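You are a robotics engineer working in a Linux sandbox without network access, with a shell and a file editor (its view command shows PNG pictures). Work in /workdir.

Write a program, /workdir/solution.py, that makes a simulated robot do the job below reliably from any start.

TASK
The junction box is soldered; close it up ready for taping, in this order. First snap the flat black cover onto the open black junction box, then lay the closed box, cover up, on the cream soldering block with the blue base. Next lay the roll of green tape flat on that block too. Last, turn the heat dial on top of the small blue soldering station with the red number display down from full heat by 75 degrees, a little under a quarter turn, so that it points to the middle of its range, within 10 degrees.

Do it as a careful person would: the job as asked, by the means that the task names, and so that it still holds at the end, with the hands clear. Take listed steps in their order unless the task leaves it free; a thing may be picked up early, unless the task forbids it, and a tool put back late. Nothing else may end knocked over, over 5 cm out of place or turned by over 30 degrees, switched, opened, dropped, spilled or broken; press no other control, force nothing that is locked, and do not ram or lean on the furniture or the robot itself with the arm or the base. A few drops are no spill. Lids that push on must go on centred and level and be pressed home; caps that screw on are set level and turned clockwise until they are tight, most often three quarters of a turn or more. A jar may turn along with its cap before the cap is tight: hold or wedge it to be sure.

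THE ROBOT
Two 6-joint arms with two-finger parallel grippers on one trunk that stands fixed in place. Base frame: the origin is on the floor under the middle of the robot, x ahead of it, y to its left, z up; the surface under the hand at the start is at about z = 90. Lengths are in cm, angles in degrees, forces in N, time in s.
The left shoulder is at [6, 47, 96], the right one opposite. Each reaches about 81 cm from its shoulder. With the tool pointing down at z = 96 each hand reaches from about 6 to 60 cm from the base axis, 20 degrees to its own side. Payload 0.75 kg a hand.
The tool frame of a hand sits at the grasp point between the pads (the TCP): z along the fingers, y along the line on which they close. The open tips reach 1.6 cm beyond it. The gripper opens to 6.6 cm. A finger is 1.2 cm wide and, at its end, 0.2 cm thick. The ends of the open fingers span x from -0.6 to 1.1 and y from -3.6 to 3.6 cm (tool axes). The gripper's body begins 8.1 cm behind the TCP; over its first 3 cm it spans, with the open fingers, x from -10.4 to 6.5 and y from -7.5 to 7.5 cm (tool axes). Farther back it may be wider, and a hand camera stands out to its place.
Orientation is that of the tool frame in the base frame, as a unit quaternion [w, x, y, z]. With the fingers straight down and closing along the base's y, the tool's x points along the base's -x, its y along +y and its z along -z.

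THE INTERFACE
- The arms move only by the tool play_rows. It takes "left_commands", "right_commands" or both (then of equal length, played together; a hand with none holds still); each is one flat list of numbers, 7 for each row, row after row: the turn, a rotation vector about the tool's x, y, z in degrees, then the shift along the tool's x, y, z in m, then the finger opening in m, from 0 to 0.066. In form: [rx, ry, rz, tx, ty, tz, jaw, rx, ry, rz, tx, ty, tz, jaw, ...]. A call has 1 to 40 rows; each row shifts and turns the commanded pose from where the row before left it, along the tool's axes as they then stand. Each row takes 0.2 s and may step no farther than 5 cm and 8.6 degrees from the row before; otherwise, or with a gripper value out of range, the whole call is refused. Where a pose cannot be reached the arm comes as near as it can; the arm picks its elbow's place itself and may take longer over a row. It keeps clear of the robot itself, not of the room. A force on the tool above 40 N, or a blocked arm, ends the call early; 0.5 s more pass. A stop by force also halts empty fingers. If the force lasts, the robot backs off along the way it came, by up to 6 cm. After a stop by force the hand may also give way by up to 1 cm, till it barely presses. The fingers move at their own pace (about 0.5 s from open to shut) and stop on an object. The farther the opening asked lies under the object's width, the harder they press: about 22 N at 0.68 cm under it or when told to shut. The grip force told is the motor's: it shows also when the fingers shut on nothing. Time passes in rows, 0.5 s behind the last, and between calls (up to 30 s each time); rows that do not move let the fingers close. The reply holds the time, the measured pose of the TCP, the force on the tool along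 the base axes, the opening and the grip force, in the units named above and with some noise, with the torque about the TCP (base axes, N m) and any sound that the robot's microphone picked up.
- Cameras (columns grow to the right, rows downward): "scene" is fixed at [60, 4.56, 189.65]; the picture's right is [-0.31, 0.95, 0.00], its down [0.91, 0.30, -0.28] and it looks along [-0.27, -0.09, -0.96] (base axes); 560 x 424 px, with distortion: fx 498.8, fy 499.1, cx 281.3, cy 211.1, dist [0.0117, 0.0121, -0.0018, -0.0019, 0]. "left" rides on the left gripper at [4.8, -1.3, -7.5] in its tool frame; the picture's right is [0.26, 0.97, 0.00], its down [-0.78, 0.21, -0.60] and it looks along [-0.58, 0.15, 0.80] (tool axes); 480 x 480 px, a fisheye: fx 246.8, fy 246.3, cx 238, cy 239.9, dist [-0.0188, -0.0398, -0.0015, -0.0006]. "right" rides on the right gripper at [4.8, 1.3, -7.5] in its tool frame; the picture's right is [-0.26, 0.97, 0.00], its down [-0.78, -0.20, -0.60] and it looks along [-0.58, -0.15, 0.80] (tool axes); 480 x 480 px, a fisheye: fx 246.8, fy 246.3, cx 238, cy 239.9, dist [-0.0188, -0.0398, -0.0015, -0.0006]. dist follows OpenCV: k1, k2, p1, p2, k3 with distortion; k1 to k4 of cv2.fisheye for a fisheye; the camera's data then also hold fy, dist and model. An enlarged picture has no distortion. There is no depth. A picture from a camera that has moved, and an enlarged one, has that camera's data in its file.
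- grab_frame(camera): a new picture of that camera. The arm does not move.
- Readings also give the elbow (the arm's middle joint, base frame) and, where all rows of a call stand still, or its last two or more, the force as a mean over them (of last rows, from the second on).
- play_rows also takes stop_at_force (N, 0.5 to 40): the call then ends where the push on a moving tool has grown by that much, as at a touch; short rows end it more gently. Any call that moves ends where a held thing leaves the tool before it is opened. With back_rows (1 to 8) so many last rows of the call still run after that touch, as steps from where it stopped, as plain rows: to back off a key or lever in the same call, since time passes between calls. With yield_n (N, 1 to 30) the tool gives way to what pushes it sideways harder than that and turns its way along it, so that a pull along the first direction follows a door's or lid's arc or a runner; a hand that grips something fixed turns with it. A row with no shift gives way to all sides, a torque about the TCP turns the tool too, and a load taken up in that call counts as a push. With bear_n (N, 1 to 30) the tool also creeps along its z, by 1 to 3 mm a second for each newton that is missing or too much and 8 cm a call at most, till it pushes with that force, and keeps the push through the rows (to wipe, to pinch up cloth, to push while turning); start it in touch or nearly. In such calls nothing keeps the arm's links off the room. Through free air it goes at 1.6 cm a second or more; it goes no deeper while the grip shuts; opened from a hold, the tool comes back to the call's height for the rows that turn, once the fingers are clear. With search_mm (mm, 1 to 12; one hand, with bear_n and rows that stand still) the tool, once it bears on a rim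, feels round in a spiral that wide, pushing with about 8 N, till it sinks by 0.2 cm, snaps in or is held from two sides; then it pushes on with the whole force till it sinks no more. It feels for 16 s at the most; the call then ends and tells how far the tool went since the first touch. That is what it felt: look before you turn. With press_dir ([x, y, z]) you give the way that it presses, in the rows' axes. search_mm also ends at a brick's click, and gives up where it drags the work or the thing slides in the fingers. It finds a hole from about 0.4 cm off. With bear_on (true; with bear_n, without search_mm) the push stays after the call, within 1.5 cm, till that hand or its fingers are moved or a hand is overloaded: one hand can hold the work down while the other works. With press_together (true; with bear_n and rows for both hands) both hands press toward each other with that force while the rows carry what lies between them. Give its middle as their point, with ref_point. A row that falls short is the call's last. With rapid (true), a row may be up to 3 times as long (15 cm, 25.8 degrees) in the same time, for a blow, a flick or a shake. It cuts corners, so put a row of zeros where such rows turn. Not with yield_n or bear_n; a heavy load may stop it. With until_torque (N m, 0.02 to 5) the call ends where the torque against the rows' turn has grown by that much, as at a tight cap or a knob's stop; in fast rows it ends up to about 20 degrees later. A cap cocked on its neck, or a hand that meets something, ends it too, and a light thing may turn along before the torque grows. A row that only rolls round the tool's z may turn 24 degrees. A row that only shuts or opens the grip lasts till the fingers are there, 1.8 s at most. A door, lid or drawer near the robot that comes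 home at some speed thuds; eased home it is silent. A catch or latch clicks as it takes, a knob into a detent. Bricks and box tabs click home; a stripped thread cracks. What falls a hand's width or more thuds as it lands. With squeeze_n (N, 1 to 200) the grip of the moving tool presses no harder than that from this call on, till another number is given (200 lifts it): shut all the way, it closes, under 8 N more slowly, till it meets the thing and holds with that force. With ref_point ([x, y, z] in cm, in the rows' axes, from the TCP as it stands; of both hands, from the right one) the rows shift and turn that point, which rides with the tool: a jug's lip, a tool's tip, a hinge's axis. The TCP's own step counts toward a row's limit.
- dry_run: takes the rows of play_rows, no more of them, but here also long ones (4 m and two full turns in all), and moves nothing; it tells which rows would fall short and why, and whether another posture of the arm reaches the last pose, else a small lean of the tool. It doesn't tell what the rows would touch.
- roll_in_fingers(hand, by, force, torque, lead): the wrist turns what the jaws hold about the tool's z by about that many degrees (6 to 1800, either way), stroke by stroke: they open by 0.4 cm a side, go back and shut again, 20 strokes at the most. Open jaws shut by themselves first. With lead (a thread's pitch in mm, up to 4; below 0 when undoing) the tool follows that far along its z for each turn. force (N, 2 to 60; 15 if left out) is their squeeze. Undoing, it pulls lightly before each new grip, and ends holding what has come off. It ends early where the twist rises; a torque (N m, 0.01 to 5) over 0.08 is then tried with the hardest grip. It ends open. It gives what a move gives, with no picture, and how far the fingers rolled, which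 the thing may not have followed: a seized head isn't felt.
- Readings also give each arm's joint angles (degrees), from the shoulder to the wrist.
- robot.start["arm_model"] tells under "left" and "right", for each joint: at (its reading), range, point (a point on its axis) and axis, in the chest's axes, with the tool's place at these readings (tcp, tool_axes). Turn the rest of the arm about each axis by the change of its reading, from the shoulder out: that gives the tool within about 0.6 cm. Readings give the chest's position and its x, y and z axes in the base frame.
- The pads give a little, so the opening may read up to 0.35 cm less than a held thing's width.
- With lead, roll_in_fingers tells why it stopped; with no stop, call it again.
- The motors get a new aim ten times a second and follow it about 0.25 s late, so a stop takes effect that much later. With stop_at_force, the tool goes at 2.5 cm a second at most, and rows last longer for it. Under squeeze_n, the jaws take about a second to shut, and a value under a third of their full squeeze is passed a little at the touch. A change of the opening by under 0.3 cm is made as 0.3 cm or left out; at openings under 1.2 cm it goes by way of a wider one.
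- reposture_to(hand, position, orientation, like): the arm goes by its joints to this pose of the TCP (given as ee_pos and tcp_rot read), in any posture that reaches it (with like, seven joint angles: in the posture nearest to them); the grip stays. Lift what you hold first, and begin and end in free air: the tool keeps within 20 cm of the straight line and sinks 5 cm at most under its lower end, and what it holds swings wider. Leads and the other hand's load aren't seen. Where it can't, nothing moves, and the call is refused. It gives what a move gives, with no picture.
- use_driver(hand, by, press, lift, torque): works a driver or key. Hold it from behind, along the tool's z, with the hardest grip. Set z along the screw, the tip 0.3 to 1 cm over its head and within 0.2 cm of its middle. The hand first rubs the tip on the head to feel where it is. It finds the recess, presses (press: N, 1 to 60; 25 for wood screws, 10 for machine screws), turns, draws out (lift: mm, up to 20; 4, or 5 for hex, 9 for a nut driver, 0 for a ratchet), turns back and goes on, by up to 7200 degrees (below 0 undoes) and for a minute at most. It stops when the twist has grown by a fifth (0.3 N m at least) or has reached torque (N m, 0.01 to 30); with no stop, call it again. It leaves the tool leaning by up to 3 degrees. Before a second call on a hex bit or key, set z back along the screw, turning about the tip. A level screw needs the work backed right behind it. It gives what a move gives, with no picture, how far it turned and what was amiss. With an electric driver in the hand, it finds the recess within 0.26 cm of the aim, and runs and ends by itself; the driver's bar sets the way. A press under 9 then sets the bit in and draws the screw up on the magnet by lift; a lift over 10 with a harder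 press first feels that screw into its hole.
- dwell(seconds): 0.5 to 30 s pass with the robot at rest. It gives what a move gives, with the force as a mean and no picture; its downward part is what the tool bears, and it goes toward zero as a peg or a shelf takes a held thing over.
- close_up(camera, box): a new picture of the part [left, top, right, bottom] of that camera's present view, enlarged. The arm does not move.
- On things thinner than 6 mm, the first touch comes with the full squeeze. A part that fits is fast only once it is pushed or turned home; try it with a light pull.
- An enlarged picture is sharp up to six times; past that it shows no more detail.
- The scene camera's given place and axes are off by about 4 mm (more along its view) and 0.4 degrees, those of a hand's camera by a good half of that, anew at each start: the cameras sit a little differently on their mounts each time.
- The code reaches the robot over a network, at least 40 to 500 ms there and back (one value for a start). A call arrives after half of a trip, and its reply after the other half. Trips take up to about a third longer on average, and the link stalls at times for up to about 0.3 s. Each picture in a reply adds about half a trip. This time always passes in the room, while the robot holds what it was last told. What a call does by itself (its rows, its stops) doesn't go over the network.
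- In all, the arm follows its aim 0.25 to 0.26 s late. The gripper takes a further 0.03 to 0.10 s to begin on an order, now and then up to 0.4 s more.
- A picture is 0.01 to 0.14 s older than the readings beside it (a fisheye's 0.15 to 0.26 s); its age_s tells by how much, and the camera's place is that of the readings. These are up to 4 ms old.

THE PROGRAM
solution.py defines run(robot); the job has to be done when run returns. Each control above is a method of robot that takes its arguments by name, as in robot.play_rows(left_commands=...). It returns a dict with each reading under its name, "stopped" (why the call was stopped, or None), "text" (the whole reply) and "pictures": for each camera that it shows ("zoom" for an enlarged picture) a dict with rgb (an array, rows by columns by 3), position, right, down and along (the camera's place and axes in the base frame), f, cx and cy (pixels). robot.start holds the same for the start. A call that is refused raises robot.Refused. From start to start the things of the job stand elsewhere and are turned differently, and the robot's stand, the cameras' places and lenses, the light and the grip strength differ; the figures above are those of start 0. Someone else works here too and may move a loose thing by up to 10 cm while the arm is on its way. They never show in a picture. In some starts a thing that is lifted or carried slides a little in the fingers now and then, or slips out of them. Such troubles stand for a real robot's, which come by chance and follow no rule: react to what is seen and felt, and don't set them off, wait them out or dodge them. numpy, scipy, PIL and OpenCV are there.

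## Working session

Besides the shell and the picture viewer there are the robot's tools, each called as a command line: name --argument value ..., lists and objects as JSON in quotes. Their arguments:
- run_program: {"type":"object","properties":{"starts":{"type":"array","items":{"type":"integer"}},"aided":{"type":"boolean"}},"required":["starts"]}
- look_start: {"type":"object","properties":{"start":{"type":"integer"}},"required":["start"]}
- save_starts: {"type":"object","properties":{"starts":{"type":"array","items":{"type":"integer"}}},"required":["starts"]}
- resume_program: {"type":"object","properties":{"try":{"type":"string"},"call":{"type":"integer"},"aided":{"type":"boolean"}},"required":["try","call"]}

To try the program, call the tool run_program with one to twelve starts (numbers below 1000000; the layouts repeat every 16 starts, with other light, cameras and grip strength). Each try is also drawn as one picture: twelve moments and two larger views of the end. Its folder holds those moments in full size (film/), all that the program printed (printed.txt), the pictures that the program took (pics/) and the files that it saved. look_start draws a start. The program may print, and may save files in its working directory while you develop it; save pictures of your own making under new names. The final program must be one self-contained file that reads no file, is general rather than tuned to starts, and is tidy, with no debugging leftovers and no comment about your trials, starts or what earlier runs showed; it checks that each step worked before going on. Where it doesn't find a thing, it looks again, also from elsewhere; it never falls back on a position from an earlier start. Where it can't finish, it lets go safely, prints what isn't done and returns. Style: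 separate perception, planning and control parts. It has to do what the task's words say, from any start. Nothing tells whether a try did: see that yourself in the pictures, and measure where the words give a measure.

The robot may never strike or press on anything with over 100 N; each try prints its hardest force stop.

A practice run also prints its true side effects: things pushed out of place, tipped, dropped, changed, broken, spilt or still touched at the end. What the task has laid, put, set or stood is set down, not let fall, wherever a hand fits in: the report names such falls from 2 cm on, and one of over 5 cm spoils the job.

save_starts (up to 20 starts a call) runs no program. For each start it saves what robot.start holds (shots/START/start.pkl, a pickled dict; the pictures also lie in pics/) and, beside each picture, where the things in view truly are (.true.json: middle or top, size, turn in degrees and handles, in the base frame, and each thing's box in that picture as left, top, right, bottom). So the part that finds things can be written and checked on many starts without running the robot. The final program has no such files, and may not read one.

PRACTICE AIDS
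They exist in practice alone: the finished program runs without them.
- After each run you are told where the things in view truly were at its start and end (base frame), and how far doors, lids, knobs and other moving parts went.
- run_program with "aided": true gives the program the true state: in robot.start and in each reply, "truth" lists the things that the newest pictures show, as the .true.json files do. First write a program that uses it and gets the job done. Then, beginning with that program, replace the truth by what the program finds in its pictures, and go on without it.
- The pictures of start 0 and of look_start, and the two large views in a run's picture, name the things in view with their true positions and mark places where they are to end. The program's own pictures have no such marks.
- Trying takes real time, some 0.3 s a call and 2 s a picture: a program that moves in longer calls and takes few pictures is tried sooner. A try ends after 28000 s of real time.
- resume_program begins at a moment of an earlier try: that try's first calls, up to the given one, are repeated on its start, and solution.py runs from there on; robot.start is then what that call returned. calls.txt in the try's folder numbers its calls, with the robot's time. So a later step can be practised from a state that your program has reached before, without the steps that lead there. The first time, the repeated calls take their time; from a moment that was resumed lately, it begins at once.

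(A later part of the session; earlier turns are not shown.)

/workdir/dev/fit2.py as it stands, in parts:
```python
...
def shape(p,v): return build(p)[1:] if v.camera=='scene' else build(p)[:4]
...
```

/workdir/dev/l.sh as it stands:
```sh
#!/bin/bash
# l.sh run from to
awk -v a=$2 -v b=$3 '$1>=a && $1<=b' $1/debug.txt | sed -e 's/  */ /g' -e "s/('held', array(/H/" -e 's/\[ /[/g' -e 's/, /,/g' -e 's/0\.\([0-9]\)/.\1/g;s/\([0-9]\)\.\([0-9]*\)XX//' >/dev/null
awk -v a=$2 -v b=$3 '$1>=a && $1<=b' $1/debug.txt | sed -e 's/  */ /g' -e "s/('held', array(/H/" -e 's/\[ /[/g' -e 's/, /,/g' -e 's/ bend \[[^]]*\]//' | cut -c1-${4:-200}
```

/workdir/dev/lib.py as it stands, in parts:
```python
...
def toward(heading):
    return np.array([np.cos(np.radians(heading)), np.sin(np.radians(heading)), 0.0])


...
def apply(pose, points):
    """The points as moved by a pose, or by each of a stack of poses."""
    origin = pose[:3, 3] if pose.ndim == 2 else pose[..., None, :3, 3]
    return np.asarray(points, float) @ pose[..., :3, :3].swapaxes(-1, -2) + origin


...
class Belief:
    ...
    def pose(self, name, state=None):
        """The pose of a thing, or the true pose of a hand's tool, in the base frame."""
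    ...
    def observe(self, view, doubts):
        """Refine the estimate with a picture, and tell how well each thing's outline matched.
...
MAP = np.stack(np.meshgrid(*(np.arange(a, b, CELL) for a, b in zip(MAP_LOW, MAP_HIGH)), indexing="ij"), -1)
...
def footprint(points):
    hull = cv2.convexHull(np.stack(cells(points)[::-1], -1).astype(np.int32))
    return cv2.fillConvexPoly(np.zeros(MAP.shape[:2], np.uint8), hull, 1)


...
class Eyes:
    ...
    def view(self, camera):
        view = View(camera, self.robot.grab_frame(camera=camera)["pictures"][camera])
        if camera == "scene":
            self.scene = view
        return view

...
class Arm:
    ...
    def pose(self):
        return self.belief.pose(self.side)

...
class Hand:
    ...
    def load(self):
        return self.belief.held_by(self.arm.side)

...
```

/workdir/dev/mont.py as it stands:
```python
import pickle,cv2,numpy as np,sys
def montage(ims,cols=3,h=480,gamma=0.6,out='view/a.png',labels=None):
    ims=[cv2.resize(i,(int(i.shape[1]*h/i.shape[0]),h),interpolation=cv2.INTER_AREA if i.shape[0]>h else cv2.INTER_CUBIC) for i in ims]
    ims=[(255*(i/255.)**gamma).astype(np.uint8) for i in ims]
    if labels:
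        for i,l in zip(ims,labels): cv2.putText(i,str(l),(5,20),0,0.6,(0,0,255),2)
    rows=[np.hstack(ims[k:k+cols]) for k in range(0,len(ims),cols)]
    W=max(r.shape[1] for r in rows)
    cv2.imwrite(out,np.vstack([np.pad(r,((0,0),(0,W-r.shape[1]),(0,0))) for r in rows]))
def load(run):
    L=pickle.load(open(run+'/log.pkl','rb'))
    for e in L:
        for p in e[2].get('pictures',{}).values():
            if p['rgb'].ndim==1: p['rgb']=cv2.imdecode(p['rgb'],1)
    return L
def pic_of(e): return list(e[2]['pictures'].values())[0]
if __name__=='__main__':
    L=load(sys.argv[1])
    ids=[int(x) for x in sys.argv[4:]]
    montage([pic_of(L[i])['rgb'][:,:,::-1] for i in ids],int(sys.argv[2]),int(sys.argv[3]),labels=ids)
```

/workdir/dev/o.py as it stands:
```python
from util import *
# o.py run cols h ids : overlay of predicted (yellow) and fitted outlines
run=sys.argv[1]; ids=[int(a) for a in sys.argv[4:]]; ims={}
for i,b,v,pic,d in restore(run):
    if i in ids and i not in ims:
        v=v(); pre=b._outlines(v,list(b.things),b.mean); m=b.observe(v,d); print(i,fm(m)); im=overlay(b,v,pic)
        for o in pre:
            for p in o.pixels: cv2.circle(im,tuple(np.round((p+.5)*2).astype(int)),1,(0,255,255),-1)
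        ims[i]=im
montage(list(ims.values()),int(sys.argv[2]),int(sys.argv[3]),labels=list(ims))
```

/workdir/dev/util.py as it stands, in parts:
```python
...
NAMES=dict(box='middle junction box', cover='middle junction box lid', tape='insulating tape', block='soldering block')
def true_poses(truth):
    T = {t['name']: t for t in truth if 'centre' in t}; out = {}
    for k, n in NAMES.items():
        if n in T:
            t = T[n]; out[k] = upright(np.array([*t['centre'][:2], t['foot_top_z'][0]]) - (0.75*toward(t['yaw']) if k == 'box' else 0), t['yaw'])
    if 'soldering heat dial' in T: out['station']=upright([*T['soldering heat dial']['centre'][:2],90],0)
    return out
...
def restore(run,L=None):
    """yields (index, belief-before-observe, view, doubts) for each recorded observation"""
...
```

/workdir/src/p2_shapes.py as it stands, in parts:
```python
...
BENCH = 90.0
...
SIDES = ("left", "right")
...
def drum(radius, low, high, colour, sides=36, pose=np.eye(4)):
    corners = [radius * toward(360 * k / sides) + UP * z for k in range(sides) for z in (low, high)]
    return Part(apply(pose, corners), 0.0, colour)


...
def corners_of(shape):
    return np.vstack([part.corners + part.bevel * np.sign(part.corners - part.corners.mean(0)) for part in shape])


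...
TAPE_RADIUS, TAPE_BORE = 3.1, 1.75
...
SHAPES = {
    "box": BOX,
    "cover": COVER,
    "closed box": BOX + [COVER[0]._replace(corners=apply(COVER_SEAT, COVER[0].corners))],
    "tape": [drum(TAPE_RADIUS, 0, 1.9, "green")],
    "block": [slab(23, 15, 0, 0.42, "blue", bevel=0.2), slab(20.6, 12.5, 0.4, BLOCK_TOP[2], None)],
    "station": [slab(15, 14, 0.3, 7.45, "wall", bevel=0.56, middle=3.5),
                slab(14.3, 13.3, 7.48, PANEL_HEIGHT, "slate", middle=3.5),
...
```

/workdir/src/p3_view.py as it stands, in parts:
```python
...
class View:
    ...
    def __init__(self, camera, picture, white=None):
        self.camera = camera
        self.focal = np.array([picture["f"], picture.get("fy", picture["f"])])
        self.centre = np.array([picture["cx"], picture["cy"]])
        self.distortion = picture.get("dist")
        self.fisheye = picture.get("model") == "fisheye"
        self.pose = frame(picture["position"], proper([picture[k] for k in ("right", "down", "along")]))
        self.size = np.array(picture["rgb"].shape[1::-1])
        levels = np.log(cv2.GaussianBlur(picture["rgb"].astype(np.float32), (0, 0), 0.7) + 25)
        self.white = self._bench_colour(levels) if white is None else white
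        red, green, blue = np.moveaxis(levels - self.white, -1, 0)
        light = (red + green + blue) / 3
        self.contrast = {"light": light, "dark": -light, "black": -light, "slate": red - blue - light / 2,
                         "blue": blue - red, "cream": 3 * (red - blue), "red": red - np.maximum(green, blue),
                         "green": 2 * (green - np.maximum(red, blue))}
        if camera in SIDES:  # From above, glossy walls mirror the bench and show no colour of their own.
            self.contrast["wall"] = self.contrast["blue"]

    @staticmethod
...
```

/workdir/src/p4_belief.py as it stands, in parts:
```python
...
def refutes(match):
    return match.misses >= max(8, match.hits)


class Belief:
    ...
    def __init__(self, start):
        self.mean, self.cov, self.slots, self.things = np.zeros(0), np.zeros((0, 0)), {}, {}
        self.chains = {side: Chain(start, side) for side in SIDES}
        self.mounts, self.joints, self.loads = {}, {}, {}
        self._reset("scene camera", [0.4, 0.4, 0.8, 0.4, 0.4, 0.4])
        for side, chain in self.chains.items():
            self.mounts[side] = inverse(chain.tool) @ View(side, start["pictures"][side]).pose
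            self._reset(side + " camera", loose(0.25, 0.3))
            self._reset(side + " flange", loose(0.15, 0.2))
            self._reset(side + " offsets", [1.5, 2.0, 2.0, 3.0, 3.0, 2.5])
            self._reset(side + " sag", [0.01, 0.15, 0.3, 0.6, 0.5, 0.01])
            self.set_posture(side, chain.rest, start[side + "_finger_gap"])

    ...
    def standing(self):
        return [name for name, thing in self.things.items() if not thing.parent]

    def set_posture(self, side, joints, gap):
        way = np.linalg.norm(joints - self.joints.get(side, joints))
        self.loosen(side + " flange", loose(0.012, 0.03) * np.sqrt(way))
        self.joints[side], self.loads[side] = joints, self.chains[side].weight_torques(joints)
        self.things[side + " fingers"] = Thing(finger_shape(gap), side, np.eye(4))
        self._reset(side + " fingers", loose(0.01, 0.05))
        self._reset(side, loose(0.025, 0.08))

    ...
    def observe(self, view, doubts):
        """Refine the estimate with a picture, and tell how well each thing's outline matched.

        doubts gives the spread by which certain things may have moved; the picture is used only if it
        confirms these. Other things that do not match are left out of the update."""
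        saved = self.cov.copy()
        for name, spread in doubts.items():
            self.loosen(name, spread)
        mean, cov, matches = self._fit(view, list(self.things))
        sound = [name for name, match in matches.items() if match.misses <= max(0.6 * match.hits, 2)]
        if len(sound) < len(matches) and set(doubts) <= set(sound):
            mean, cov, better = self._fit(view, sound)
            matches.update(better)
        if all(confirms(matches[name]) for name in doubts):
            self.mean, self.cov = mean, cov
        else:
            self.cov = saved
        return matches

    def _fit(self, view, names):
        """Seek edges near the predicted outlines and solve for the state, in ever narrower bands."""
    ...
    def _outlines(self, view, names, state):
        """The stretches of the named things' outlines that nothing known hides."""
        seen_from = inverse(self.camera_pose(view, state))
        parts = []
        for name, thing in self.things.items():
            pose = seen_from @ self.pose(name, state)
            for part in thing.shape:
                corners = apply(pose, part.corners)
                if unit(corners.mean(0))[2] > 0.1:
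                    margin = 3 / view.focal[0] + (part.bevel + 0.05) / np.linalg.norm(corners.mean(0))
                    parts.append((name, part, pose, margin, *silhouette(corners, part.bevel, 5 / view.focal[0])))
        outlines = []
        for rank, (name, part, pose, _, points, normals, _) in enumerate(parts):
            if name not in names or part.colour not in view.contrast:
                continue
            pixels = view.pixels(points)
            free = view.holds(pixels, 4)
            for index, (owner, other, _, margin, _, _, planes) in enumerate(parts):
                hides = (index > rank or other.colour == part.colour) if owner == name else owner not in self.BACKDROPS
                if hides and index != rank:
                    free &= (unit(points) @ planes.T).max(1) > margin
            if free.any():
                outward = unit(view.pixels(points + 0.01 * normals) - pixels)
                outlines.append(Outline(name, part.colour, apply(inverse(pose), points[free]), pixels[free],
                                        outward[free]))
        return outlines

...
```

View /workdir/view/a.png

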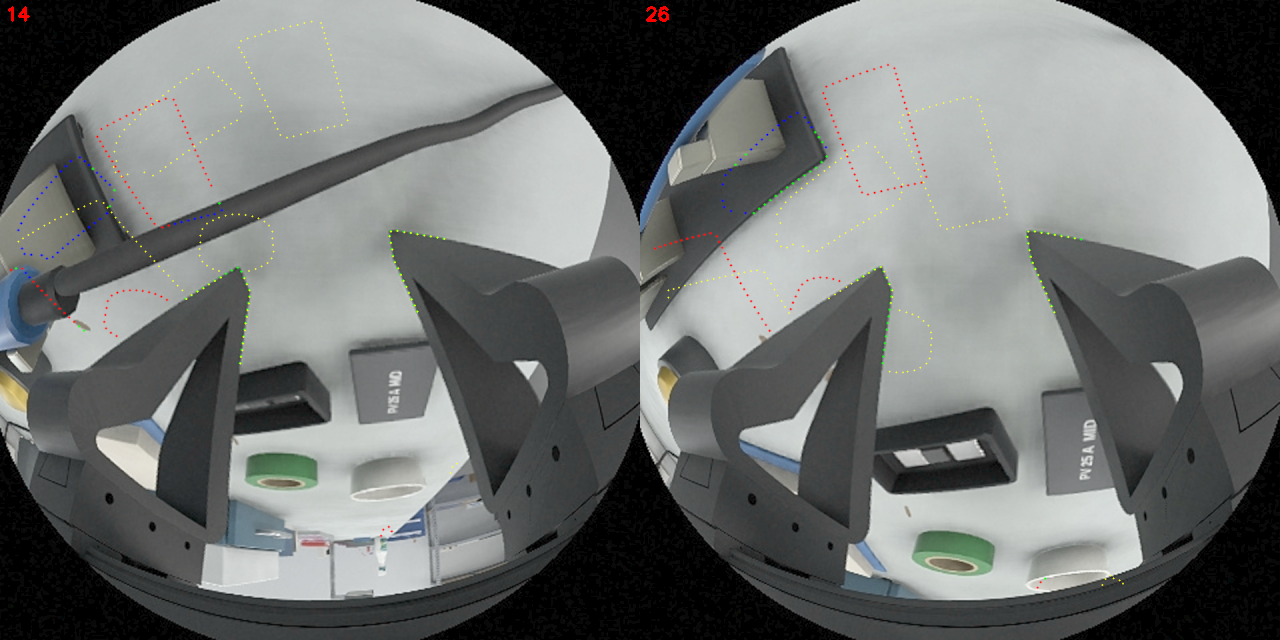

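View /workdir/runs/017_start2/film.png

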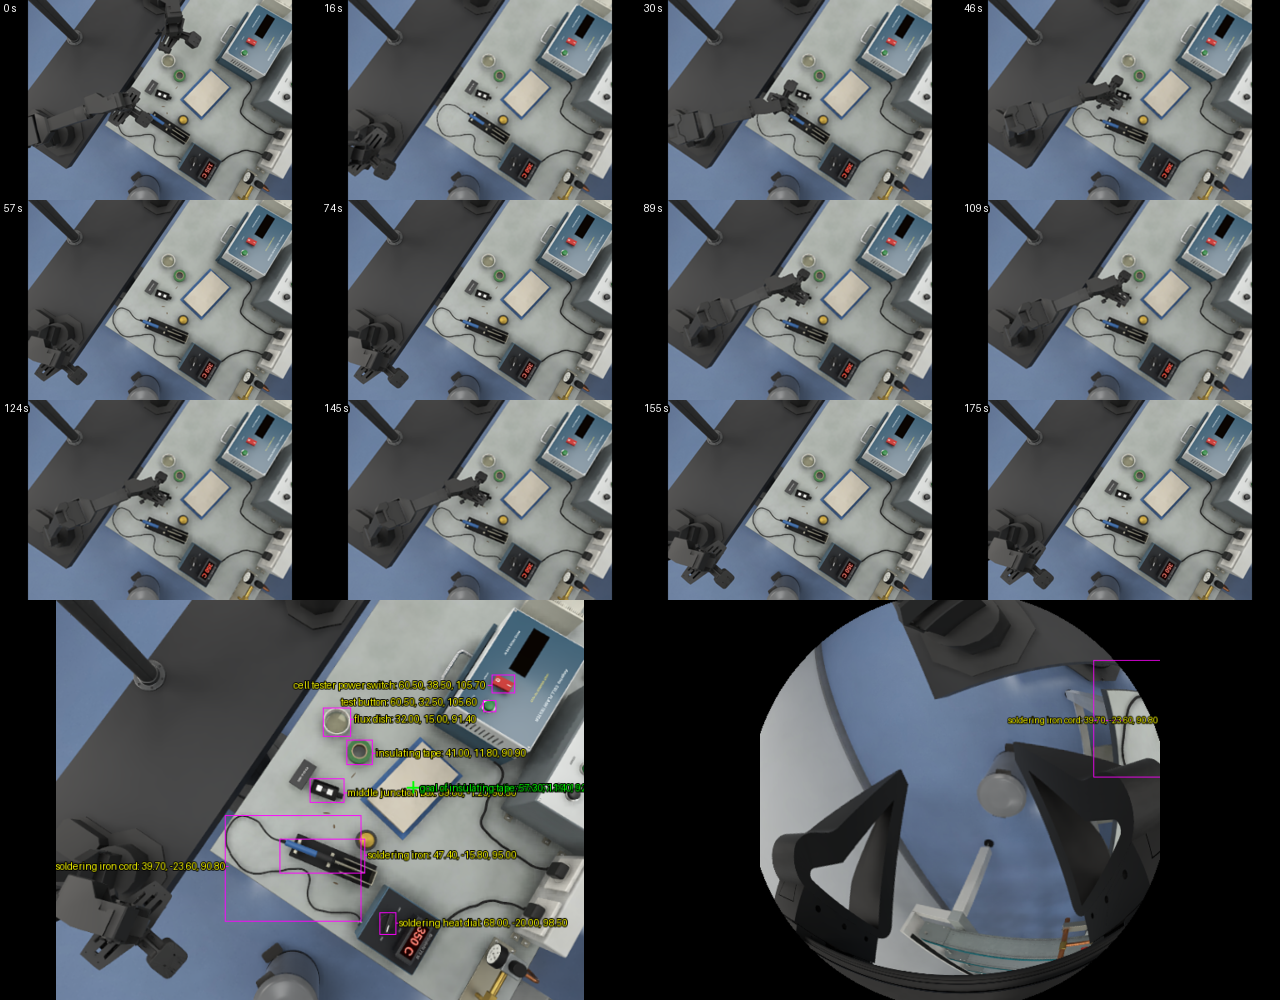

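```bash
cd /workdir; dev/l.sh runs/017_start2 7 12 150; python3 - <<'E'
import sys; sys.path.insert(0,'dev')
from util import *
for i,b,v,pic,d in restore('runs/017_start2'):
    if 6<i<15: print(i,b.mean[b.slots['right offsets']],b.mean[b.slots['scene camera']])
E
```

```text
7 see scene ['block'] rightF:1/0/2 block:46/0/0 chi 5 
8 see scene ['block'] block:188/0/0 chi 17 
8 verify block True 1.07 (57.58,11.36,90.00 h79 t0)
8 see scene ['station'] rightF:3/0/3 block:46/0/0 station:46/0/0 chi 46 
9 see scene ['station'] station:166/0/0 chi 26 
9 verify station True 0.93 (68.07,-19.86,90.00 h1 t0)
9 see scene ['tape'] rightF:2/0/3 block:46/0/0 station:46/0/1 tape:16/0/0 chi 2 
10 see scene ['tape'] block:23/0/0 tape:118/9/0 chi 1 
10 verify tape True 1.00 (40.71,11.69,90.00 h5 t0)
10 see scene ['box'] rightF:2/0/3 block:46/0/0 station:46/0/1 tape:16/0/0 box:16/1/0 chi 1 
11 see scene ['box'] box:128/0/12 chi 0 
11 verify box True 0.71 (38.70,-1.66,90.00 h14 t0)
11 see scene ['cover'] rightF:2/0/3 block:46/0/0 station:46/0/1 tape:16/0/0 box:17/0/0 chi 1 
12 see scene ['cover'] box:91/0/0 cover:136/0/0 chi 1 
12 verify cover True 0.84 (31.71,-1.41,90.00 h91 t0)
12 PLAN cover cost 4.6 right lean 33 tip [0. 0. 0.08] open 4.7 to (38.62,-1.71,91.37 h13 t0)
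7 [ 0.  0. -0.  0.  0.  0.] [0. 0. 0. 0. 0. 0.]
8 [ 0.03 -1.46 -0.22  0.23  2.58  0.28] [ 0.07 -0.01 -1.36  0.02  0.3  -0.09]
8 [ 0.03 -1.46 -0.22  0.23  2.59  0.28] [ 0.1  -0.02 -0.73 -0.3   0.04 -0.06]
9 [ 2.89 -5.38 -5.19 13.58 -5.01  1.17] [ 0.09  0.5  -0.91 -0.34 -0.15 -0.39]
9 [ 3.15 -5.19 -4.88 15.   -4.94  1.51] [ 0.08  0.72 -0.61  0.29 -0.15 -0.41]
10 [ 3.01 -5.39 -4.84 14.66 -4.81  1.51] [ 0.11  0.79 -0.71  0.3  -0.26 -0.49]
10 [ 3.01 -5.23 -4.84 14.65 -5.15  1.48] [ 0.06  0.78 -0.62  0.27 -0.13 -0.52]
11 [ 2.89 -5.31 -4.83 14.41 -5.09  1.5 ] [ 0.08  0.81 -0.68  0.26 -0.19 -0.58]
11 [ 2.89 -5.32 -4.84 14.4  -5.08  1.5 ] [ 0.08  0.81 -0.68  0.25 -0.2  -0.58]
12 [ 2.89 -5.32 -4.84 14.4  -5.08  1.5 ] [ 0.08  0.81 -0.68  0.25 -0.2  -0.58]
14 [ 2.89 -5.4  -4.84 14.38 -4.9   1.51] [ 0.11  0.81 -0.73  0.26 -0.27 -0.55]
14 [ 2.89 -5.4  -4.84 14.38 -4.9   1.51] [ 0.11  0.81 -0.73  0.26 -0.27 -0.55]
14 [ 2.89 -5.4  -4.84 14.38 -4.9   1.51] [ 0.11  0.81 -0.73  0.26 -0.27 -0.55]
```

```bash
cd /workdir; dev/l.sh runs/017_start1 7 12 150 | grep -v verify | head -4;  dev/l.sh runs/017_start1 13 37 190
```

```text
7 see scene ['block'] block:79/0/0 chi 1 
8 see scene ['block'] block:209/0/0 chi 12 
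8 see scene ['station'] block:79/0/0 station:50/0/0 chi 2 
9 see scene ['station'] station:205/0/0 chi 9 
13 mv r [31.03 6.32 99.86] err [-0.06 0.05 -0.31] F [1.9,3.9,7.4] 5.2
14 see right ['cover'] leftF:6/0/1 rightF:31/0/0 block:26/0/0 tape:14/0/0 box:37/0/0 cover:67/0/0 chi 20 [-0.58 1.04 0.55 1.37 2.12 -2.91] 
15 mv r [30.92 5.9 94.86] err [0.1 -0.09 -0.05] F [13.0,21.2,2.0] 5.2
16 see right ['cover'] leftF:1/0/3 rightF:41/0/0 block:14/0/0 tape:22/0/0 box:49/0/3 cover:82/0/0 chi 4 [0.32 0.1 -0.13 0.17 0.02 -0. ] 
17 mv r [30.88 5.66 93.08] err [0.06 -0.03 -0.23] F [2.7,4.1,6.1] 5.2
18 mv r [30.88 5.66 91.96] err [0.07 -0.03 0.07] F [2.6,2.9,10.3] 5.17
19 see right ['cover'] leftF:0/0/4 rightF:45/0/0 block:1/0/0 tape:22/1/0 box:33/0/3 cover:95/0/1 chi 3 [0.02 0.03 0.02 -0.01 0.06 0.12] 
20 mv r [30.88 5.67 91.85] err [0.08 -0.04 0.17] F [-2.5,-6.4,8.6] 5.22
21 mv r [30.88 5.67 91.85] err [0.01 -0.03 0.16] F [-11.3,-19.0,-1.6] 5.2
22 mv r [30.88 5.67 91.85] err [-0. -0. 0.2] F [-11.6,-19.9,-0.6] 5.22
23 mv r [30.88 5.67 91.85] err [0.04 0.01 0.19] F [2.0,2.2,12.3] 5.24
24 mv r [30.88 5.67 91.85] err [0.04 -0.01 0.2 ] F [7.2,9.3,14.5] 5.22
25 mv r [30.88 5.67 91.85] err [0.01 -0.01 0.21] F [-10.4,-19.9,2.5] 5.22
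26 grip 0.0 3.8
27 mv r [30.6 5.77 93.82] err [-0.01 -0.12 -0.03] F [-1.7,-2.1,-8.8] 3.8
28 see right ['cover'] rightF:23/0/0 block:8/0/0 tape:14/0/0 box:45/0/2 cover:82/0/0 chi 5 [-0.06 -0.03 -0.01 -0.02 -0.01 0. ] H[0.01,0.23,0.04,0.43,0.23,1.33]))
28 way [30.63 5.69 95.15] [33.6 5.17 95.15] [37.57 4.47 95.15] [40.55 3.95 95.15] [40.55 3.95 95.15]
29 mv r [40.55 3.95 95.15] err [-0.04 0. -0.63] F [-10.6,-14.4,-1.3] 3.8
30 see right ['cover','box'] rightF:24/0/0 block:6/0/0 station:0/6/0 box:32/0/1 cover:56/0/5 chi 2 [0.07 -0.25 0.09 0.13 0.12 -0.17] H[0.01,0.23,0.04,0.51,0.08,1.38]))
31 mv r [40.74 3.99 94.25] err [-0.13 0.03 -0.18] F [16.4,23.7,1.7] 3.8
32 see right ['cover','box'] rightF:24/0/0 block:7/0/0 station:0/5/0 box:34/0/1 cover:53/0/7 chi 1 [0.03 0.01 -0.01 -0.01 0.01 -0.04] H[0.01,0.23,0.04,0.3 ,0.05,1.35]))
33 mv r [40.75 3.99 94.05] err [-0.17 0.04 0.02] F [15.8,24.0,2.1] 3.8
34 mv r [40.75 3.99 94.05] err [-0.11 0.04 -0.42] F [-15.4,-20.3,-2.1] 3.8
35 mv r [40.75 3.99 94.05] err [-0.02 0.04 0. ] F [14.7,22.7,1.1] 3.8
36 mv r [40.75 3.99 93.15] err [0.22 0.15 0.47] F [7.1,11.4,14.3] 3.8
37 press 12 [40.9 4.02 93.59] [-1.9,-3.7,5.9]
```

```bash
cd /workdir; cat > dev/tr.py <<'E'
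from util import *
L=load(sys.argv[1]); a,b=int(sys.argv[2]),int(sys.argv[3]); prev=None
for i in range(a,b+1):
    T={t['name']:t for t in L[i][2].get('truth',[]) if 'centre' in t}; s=''
    for k,n in NAMES.items():
        if n in T and k in (sys.argv[4:] or NAMES):
            t=T[n]; c=np.array(t['centre'])-(0.75*toward(t['yaw']) if k=='box' else 0); s+=f" {k}({c[0]:.1f},{c[1]:.1f},{t['foot_top_z'][0]} h{t['yaw']:.0f} t{t.get('tilt')})"
    if s!=prev: print(i,s)
    prev=s
E
dev/l.sh runs/017_start1 38 81 150 | grep -v "press 1\|press 24" | sed 's/rightF.*box:/box:/'; python3 dev/tr.py runs/017_start1 28 81 box cover
```

```text
40 press 30 [40.72 3.79 93.54] [3.4,5.1,25.0]
41 press 0 [40.91 4.06 93.76] [0.9,-0.3,0.6]
42 mv r [40.91 4.06 94.96] err [-0.04 0.03 0.1 ] F [1.8,4.0,-6.6] 3.8
43 see right ['cover','box'] box:38/0/1 cover:59/0/3 chi 6 [0.02 0.04 -0. -0.1 -0.13 0.03] H[0.01,0.23,0.04,0.
44 mv r [40.84 4.05 94.25] err [0.02 0.05 -0.43] F [-3.5,-4.9,3.0] 3.8
45 mv r [40.84 4.05 94.25] err [0.01 0.04 -0.4 ] F [5.3,8.7,-5.7] 3.8
46 mv r [40.84 4.05 94.25] err [0.01 0.02 0.26] F [17.4,23.7,1.6] 3.8
47 see right ['cover','box'] box:35/0/0 cover:57/0/4 chi 1 [0.03 0.01 0. -0.04 0.03 -0.01] H[0.01,0.24,0.05,0.
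48 mv r [40.86 4.08 94.04] err [-0.16 0.01 -0.25] F [-9.8,-15.0,-0.8] 3.8
49 mv r [40.86 4.08 94.04] err [0.06 -0.06 0.17] F [5.0,8.2,-3.9] 3.8
50 mv r [40.86 4.08 94.04] err [0.03 -0.07 -0.01] F [4.0,5.0,7.9] 3.8
51 mv r [40.86 4.08 94.04] err [0. 0.05 -0.24] F [-13.5,-21.7,-4.8] 3.8
52 mv r [40.86 4.08 93.14] err [0.1 0.22 0.45] F [5.1,7.2,9.5] 3.8
56 press 30 [40.72 3.88 93.5 ] [11.9,18.6,30.3]
57 press 0 [40.87 4.18 93.74] [-4.5,-6.4,-2.7]
58 mv r [40.87 4.18 94.94] err [0.02 -0.01 -0.16] F [0.0,-0.7,-8.9] 3.8
59 see right ['cover','box'] box:40/0/0 cover:59/0/3 chi 11 [-0.06 -0.05 0.06 -0.07 -0.08 0.03] H[0.02,0.25,0.
60 mv r [40.86 3.97 94.24] err [0.01 0.01 0.29] F [17.4,23.8,1.8] 3.8
61 see right ['cover','box'] box:36/0/0 cover:58/0/3 chi 2 [0.02 0.02 0.02 -0.07 0.07 -0.04] H[0.02,0.25,0.05,
62 mv r [40.87 3.97 94.04] err [0.02 -0. 0.15] F [3.6,5.2,7.0] 3.8
63 mv r [40.87 3.97 93.14] err [0.12 0.19 0.39] F [11.6,15.1,13.2] 3.8
67 press 30 [40.67 3.68 93.48] [-1.2,-2.1,22.5]
68 press 0 [40.93 4.09 93.93] [-10.2,-14.7,-3.6]
69 mv r [40.93 4.09 95.13] err [0.08 0.03 0.02] F [1.6,2.9,-7.6] 3.77
70 see right ['cover','box'] box:42/0/0 cover:58/0/3 chi 15 [-0.06 -0.03 0.03 -0.01 -0.01 0.04] H[0.02,0.25,0.
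71 mv r [40.83 3.83 94.23] err [0.09 0.03 -0.08] F [-1.0,-2.3,3.3] 3.77
72 see right ['cover','box'] box:37/0/0 cover:52/0/7 chi 3 [0.01 0.03 0.05 -0.1 0.12 -0.06] H[0.02,0.25,0.05,0
73 mv r [40.81 3.86 94.03] err [-0.06 -0.04 -0.25] F [11.7,17.7,-1.8] 3.77
74 mv r [40.81 3.86 94.03] err [-0. 0.02 0.09] F [17.3,23.7,1.3] 3.77
75 mv r [40.81 3.86 93.13] err [-0.11 -0.01 0.4 ] F [-13.2,-18.9,-0.7] 3.77
79 press 30 [40.43 3.45 93.42] [8.0,12.4,26.1]
80 press 0 [40.59 3.64 93.59] [-8.2,-11.5,-3.6]
81 mv r [40.59 3.64 94.79] err [0.04 -0.08 -0.14] F [-1.2,-2.5,-8.7] 3.77
81 SETBACK the cover did not snap on
81 way [40.63 3.56 95.45] [38.67 4.54 95.45] [36.06 5.85 95.45] [34.1 6.83 95.45] [34.1 6.83 93.76]
28  box(40.8,2.0,90.0 h-131 t0) cover(31.8,3.9,91.8 h-89 t0)
29  box(40.8,2.0,90.0 h-131 t0) cover(40.7,2.3,92.4 h-132 t1)
31  box(40.8,2.0,90.0 h-131 t0) cover(40.6,2.5,92.1 h-131 t1)
33  box(40.8,2.0,90.0 h-131 t0) cover(40.6,2.6,92.1 h-132 t0)
34  box(40.9,2.0,90.0 h-131 t0) cover(40.7,2.6,91.7 h-132 t0)
35  box(40.9,2.0,90.0 h-131 t0) cover(40.8,2.6,92.1 h-132 t0)
36  box(41.1,2.2,90.0 h-131 t0) cover(41.0,2.7,91.6 h-132 t0)
37  box(41.0,2.1,90.0 h-131 t0) cover(40.9,2.6,91.7 h-132 t0)
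38  box(40.9,2.0,90.0 h-131 t0) cover(40.9,2.5,91.6 h-132 t1)
39  box(40.9,1.9,90.0 h-131 t0) cover(40.8,2.4,91.6 h-132 t1)
40  box(40.8,1.9,90.0 h-132 t0) cover(40.7,2.3,91.6 h-132 t1)
41  box(40.9,2.1,90.0 h-132 t0) cover(41.0,2.6,91.7 h-132 t1)
42  box(40.9,2.1,90.0 h-132 t0) cover(40.9,2.6,93.0 h-131 t1)
43  box(40.9,2.1,90.0 h-132 t0) cover(40.9,2.7,93.1 h-131 t1)
44  box(40.9,2.1,90.0 h-132 t0) cover(40.9,2.6,91.9 h-132 t1)
46  box(40.9,2.1,90.0 h-132 t0) cover(40.9,2.6,92.5 h-132 t0)
48  box(40.9,2.1,90.0 h-132 t0) cover(40.8,2.6,91.8 h-132 t0)
49  box(40.9,2.1,90.0 h-132 t0) cover(41.0,2.6,92.3 h-132 t0)
50  box(40.9,2.1,90.0 h-132 t0) cover(41.0,2.5,92.1 h-132 t0)
51  box(40.9,2.1,90.0 h-132 t0) cover(40.9,2.6,91.9 h-132 t1)
52  box(41.0,2.2,90.0 h-132 t0) cover(41.1,2.8,91.6 h-133 t1)
53  box(41.0,2.2,90.0 h-132 t0) cover(41.0,2.8,91.6 h-132 t1)
54  box(40.8,1.9,90.0 h-132 t0) cover(40.8,2.5,91.6 h-133 t1)
55  box(40.8,1.9,90.0 h-132 t0) cover(40.8,2.4,91.6 h-133 t1)
56  box(40.7,1.7,90.0 h-133 t0) cover(40.8,2.4,91.6 h-133 t1)
57  box(40.8,1.9,90.0 h-133 t0) cover(41.0,2.7,91.7 h-133 t1)
58  box(40.8,1.9,90.0 h-133 t0) cover(41.0,2.7,92.8 h-133 t1)
60  box(40.8,1.9,90.0 h-133 t0) cover(40.8,2.5,92.6 h-133 t0)
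62  box(40.8,1.9,90.0 h-133 t0) cover(40.9,2.5,92.3 h-134 t1)
63  box(40.9,2.1,90.0 h-132 t0) cover(41.0,2.7,91.6 h-134 t0)
64  box(40.8,1.9,90.0 h-133 t0) cover(40.9,2.5,91.6 h-134 t1)
65  box(40.8,1.8,90.0 h-133 t0) cover(40.8,2.5,91.6 h-134 t1)
66  box(40.7,1.7,90.0 h-133 t0) cover(40.7,2.3,91.6 h-134 t1)
67  box(40.6,1.6,90.0 h-134 t0) cover(40.6,2.2,91.6 h-134 t1)
68  box(40.7,1.7,90.0 h-134 t0) cover(40.9,2.6,91.9 h-134 t1)
69  box(40.7,1.7,90.0 h-134 t0) cover(41.0,2.7,93.1 h-134 t2)
71  box(40.7,1.7,90.0 h-134 t0) cover(40.8,2.4,92.3 h-134 t1)
72  box(40.7,1.7,90.0 h-134 t0) cover(40.8,2.3,92.2 h-134 t1)
73  box(40.7,1.7,90.0 h-134 t0) cover(40.7,2.3,91.9 h-134 t1)
74  box(40.7,1.7,90.0 h-134 t0) cover(40.7,2.4,92.2 h-135 t1)
75  box(40.7,1.7,90.0 h-134 t0) cover(40.6,2.3,91.7 h-135 t1)
76  box(40.5,1.5,90.0 h-134 t0) cover(40.5,2.1,91.6 h-135 t1)
77  box(40.5,1.5,90.0 h-134 t0) cover(40.4,2.1,91.6 h-135 t1)
78  box(40.4,1.4,90.0 h-134 t0) cover(40.4,2.0,91.6 h-135 t1)
79  box(40.4,1.4,90.0 h-135 t0) cover(40.3,1.9,91.6 h-135 t1)
80  box(40.5,1.5,90.0 h-135 t0) cover(40.5,2.1,91.7 h-135 t1)
81  box(40.5,1.5,90.0 h-135 t0) cover(40.6,2.1,92.7 h-135 t1)
```

```bash
cd /workdir; python3 dev/o.py runs/017_start1 2 800 19 32 && python3 - <<'E'
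import sys; sys.path.insert(0,'dev')
from util import *
L=load('runs/017_start1')
for i,b,v,pic,d in restore('runs/017_start1',L):
    if 12<i<48:
        b.observe(v(),d); T=true_poses(L[i][2]['truth'])
        print(i,'box',b.pose('box')[:3,3]-T['box'][:3,3],'cover',b.pose('cover')[:3,3]-T['cover'][:3,3], b.mean[b.slots['right camera']], b.mean[b.slots['right offsets']])
E
```

```text
19 leftF:1/0 rightF:45/0 block:1/0 tape:21/2 box:34/0 cover:96/0
32 rightF:24/0 block:7/0 station:0/5 box:35/0 cover:53/0
14 box [-0.97  0.73 -0.  ] cover [-1.09  0.82 -0.  ] [ 0.17  0.04 -0.03  0.12 -0.16 -0.07] [ 2.1   0.7  -1.18 -3.12  1.13  0.25]
16 box [-1.    0.55 -0.  ] cover [-1.13  0.61 -0.  ] [ 0.17  0.04 -0.02  0.13 -0.17 -0.07] [ 2.04  0.19  0.17 -3.02  0.14  0.02]
19 box [-1.01  0.53 -0.01] cover [-1.14  0.6  -0.  ] [ 0.18  0.03 -0.02  0.11 -0.21 -0.08] [ 2.03  0.05  0.45 -2.96  0.17 -0.02]
28 box [-0.99  0.53 -0.01] cover [-1.14  0.62  0.05] [ 0.18  0.03 -0.01  0.1  -0.23 -0.08] [ 1.99  0.05  0.46 -2.9   0.23 -0.09]
30 box [-0.8   0.56 -0.01] cover [-0.78  0.54  0.05] [ 0.2   0.03 -0.01  0.08 -0.29 -0.08] [ 1.9  -0.21  0.19 -2.77  0.57 -0.39]
32 box [-0.79  0.57 -0.01] cover [-0.75  0.61 -0.  ] [ 0.2   0.03 -0.01  0.08 -0.33 -0.09] [ 1.91 -0.2   0.19 -2.77  0.56 -0.39]
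43 box [-0.83  0.54 -0.01] cover [-0.79  0.53 -0.04] [ 0.21  0.03 -0.01  0.09 -0.35 -0.1 ] [ 1.94 -0.22  0.17 -2.8   0.5  -0.35]
47 box [-0.81  0.56 -0.01] cover [-0.83  0.6   0.  ] [ 0.21  0.02 -0.01  0.08 -0.38 -0.1 ] [ 1.95 -0.25  0.17 -2.79  0.5  -0.34]
```

```bash
cd /workdir; dev/l.sh runs/017_start0 181 183 130; dev/l.sh runs/017_start0 13 24 130 | grep see; python3 dev/tr.py runs/017_start0 0 40 box; python3 dev/o.py runs/017_start0 2 480 183 39
```

```text
181 see scene ['tape'] block:36/0/0 tape:102/52/0 closed box:66/5/3 chi 4 
181 verify tape False 1.00 (57.15,18.59,92.01 h11 t0)
181 see scene ['closed box'] rightF:2/1/0 block:71/0/0 station:42/0/0 tape:20/0/0 closed box:2/0/0 chi 1 
182 see scene ['closed box'] block:25/0/0 tape:11/49/0 closed box:148/6/1 chi 0 
182 verify closed box True 0.73 (57.66,10.49,92.00 h133 t0)
182 see scene ['tape'] rightF:2/1/0 block:71/0/0 station:42/0/0 closed box:2/0/0 tape:20/0/0 chi 1 
183 see scene ['tape'] block:36/0/0 closed box:66/4/4 tape:103/51/0 chi 5 
183 verify tape False 1.00 (57.09,18.46,92.01 h0 t0)
183 SETBACK the tape is not to be seen
14 see right ['cover'] rightF:43/0/0 block:31/0/0 tape:20/0/0 box:58/0/0 cover:64/0/0 chi 25 [-0.29 -1.14 0.78 2.4 -2.66 3.83] 
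16 see right ['cover'] leftF:5/0/0 rightF:34/0/14 block:18/0/0 tape:16/0/0 box:0/66/0 cover:78/0/0 chi 4 [0.02 0. 0.02 -0.1 0.13 -
19 see right ['cover'] leftF:4/0/0 rightF:44/0/4 block:7/0/0 tape:12/4/0 box:0/62/0 cover:87/0/0 chi 2 [0.02 -0.01 0.02 0.03 0.02 
22 see right ['cover'] leftF:2/0/0 rightF:24/0/4 block:12/0/0 tape:8/0/0 box:0/67/0 cover:72/0/0 chi 1 [0.01 -0.01 -0.02 0.04 0.05
24 see right ['cover','box'] rightF:27/0/1 block:16/0/0 station:6/0/2 tape:2/0/0 box:0/27/0 cover:38/3/0 chi 4 [0. 0. 0. 0. 0. 0.]
24 see right ['cover','box'] rightF:27/0/1 block:16/0/0 station:6/0/2 tape:2/0/0 box:0/27/0 cover:38/3/0 chi 4 [0. 0. 0. 0. 0. 0.]
24 see right ['cover','box'] rightF:27/0/1 block:12/0/0 station:6/0/2 tape:1/0/0 box:0/28/0 cover:37/3/0 chi 4 [0. 0. 0. 0. 0. 0.]
0  box(40.6,0.8,90.0 h-167 t0)
15  box(40.2,9.9,90.0 h-173 t0)
26  box(40.3,10.1,89.8 h-173 t6)
27  box(40.3,10.0,89.8 h-173 t6)
28  box(40.3,10.1,89.8 h-174 t6)
29  box(40.3,10.1,89.8 h-174 t7)
30  box(40.3,10.2,89.8 h-174 t6)
31  box(40.4,10.2,90.0 h-174 t0)
39 box:0/53 cover:123/16
183 block:36/0 closed box:66/4 tape:101/53
```

View /workdir/view/a.png

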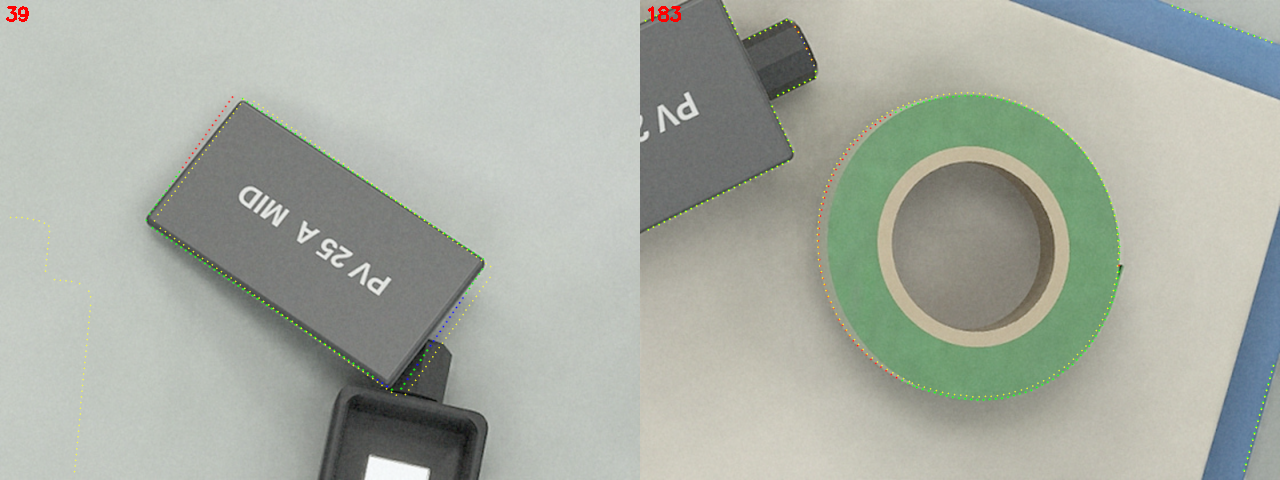

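```bash
cd /workdir; python3 dev/mont.py runs/017_start3 3 330 103 123 131; dev/l.sh runs/017_start3 95 104 140
```

```text
95 mv r [60.54 -17.97 105.91] err [0.13 -0.2 -0.89] F [1.8,-0.5,4.0] 6.6
96 see right ['station'] rightF:37/5/4 block:0/12/0 station:76/34/19 tape:4/4/0 closed box:1/4/3 chi 95 [0. 0. 0. 0. 0. 0.] 
96 see right ['station'] rightF:39/4/4 block:0/12/0 station:103/15/12 tape:8/0/0 closed box:0/2/5 chi 111 [0.41 -0.89 2.99 5.02 -1.11 -4.57]
97 mv r [66.06 -13.07 102.91] err [0.06 0.04 -0.68] F [-19.2,-5.9,0.3] 0.0
98 see right ['station'] rightF:13/0/0 block:8/7/0 station:113/7/10 tape:5/1/0 closed box:2/1/2 chi 62 [-0.48 0.07 -0.37 0.4 -0.68 0.57] 
99 mv r [65.87 -13.3 101.51] err [-0. -0.14 -0.37] F [2.7,1.6,5.5] 0.0
100 mv r [65.87 -13.3 99.91] err [0.01 -0.18 -0.26] F [2.6,-0.7,4.9] 0.0
101 mv r [65.87 -13.3 99.91] err [0.04 -0.09 -0.19] F [-16.8,-6.7,0.5] 0.0
102 mv r [66.57 -13.49 99.91] err [-0.14 0.17 -0.08] F [-19.7,-6.5,-0.3] 0.0
103 see scene ['station'] rightF:1/0/14 block:12/0/0 station:51/0/84 chi 13 
103 DIAL None (array([0.07,-0.01]),array([0.27,1.47])) true [75.0]
104 mv r [66.16 -13.42 99.91] err [0.16 -0.09 -0.67] F [21.5,9.1,-5.1] 0.0
```

View /workdir/view/a.png

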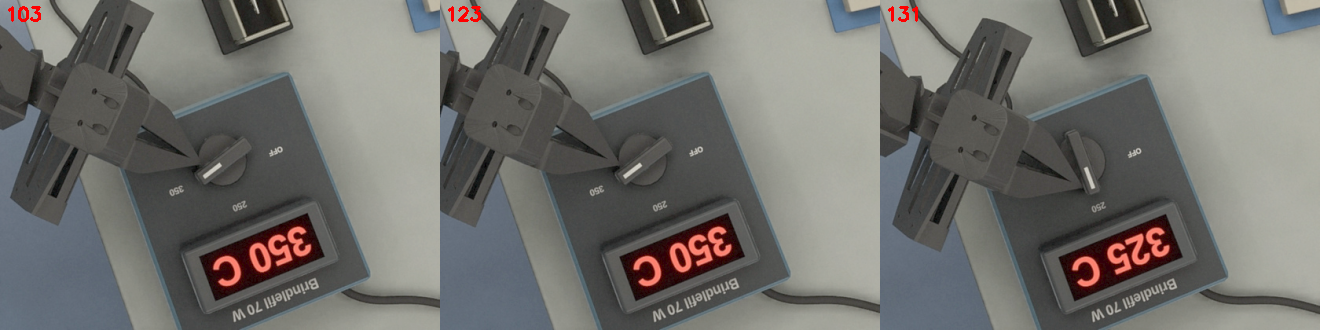

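```bash
cd /workdir; cp -r src src_bak1; python3 - <<'E'
def sub(f,*pairs):
    s=open(f).read()
    for a,b in pairs:
        assert s.count(a)==1,(f,a,s.count(a))
        s=s.replace(a,b)
    open(f,'w').write(s)
def cut(f,a,b):
    s=open(f).read(); i=s.index(a); j=s.index(b,i) if b else len(s); open(f,'w').write(s[:i]+s[j:]); return s[i:j]

sub('src/p2_shapes.py',
 ('"tape": [drum(TAPE_RADIUS, 0, 1.9, "green")],','"tape": [drum(TAPE_RADIUS, 0, 1.9, "green wall"), drum(TAPE_RADIUS, 1.88, 1.9, "green top")],'),
 ('7.45, "wall",','7.45, "blue wall",'))
sub('src/p3_view.py',
 ('''        if camera in SIDES:  # From above, glossy walls mirror the bench and show no colour of their own.
            self.contrast["wall"] = self.contrast["blue"]
''','''        # From above, glossy walls mirror what is under them and show no colour of their own.
        for face in ("blue wall", "green wall") if camera in SIDES else ("green top",):
            self.contrast[face] = self.contrast[face.split()[0]]
'''))
sub('src/p4_belief.py',
 ('''        mean, cov, matches = self._fit(view, list(self.things))
''','''        names = [name for name, thing in self.things.items() if thing.parent in (None, view.camera)]
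        mean, cov, matches = self._fit(view, names)
'''),
 ('''                hides = (index > rank or other.colour == part.colour) if owner == name else owner not in self.BACKDROPS
                if hides and index != rank:
''','''                if index != rank and (other.colour in (None, part.colour) and owner == name
                                      or owner not in (name, *self.BACKDROPS)):
'''),
 ('''        self.mounts, self.joints, self.loads = {}, {}, {}
''','''        self.mounts, self.joints, self.loads = {}, {}, {}
        self.clutter = np.zeros(MAP.shape[:2])
'''),
 ('''    def set_posture(self''','''    def bodies(self, *left_out):
        """The corners of each convex part of the standing things, but for the named ones."""
        return [apply(self.pose(name), corners_of([part]))
                for name in self.standing() if name not in left_out for part in SHAPES[name]]

    def ground(self, *left_out):
        """A map of the heights of all that stands on the bench, but for the named things."""
        heights = [footprint(corners) * (corners[:, 2].max() - BENCH) for corners in self.bodies(*left_out)]
        return np.max([self.clutter, *heights], axis=0)

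    def set_posture(self'''),
 ('return match.misses >= max(8, match.hits)','return match.misses >= max(12, 1.5 * match.hits)'))
E
grep -n "hides\|station" src/p4_belief.py src/p2_shapes.py | head
```

```text
src/p4_belief.py:32:    BACKDROPS = ("block", "station")
src/p4_belief.py:177:        """The stretches of the named things' outlines that nothing known hides."""
src/p2_shapes.py:9:# colour: the contrast that marks the part's outline, or None for a part that only hides others.
src/p2_shapes.py:61:    "station": [slab(15, 14, 0.3, 7.45, "blue wall", bevel=0.56, middle=3.5),
```

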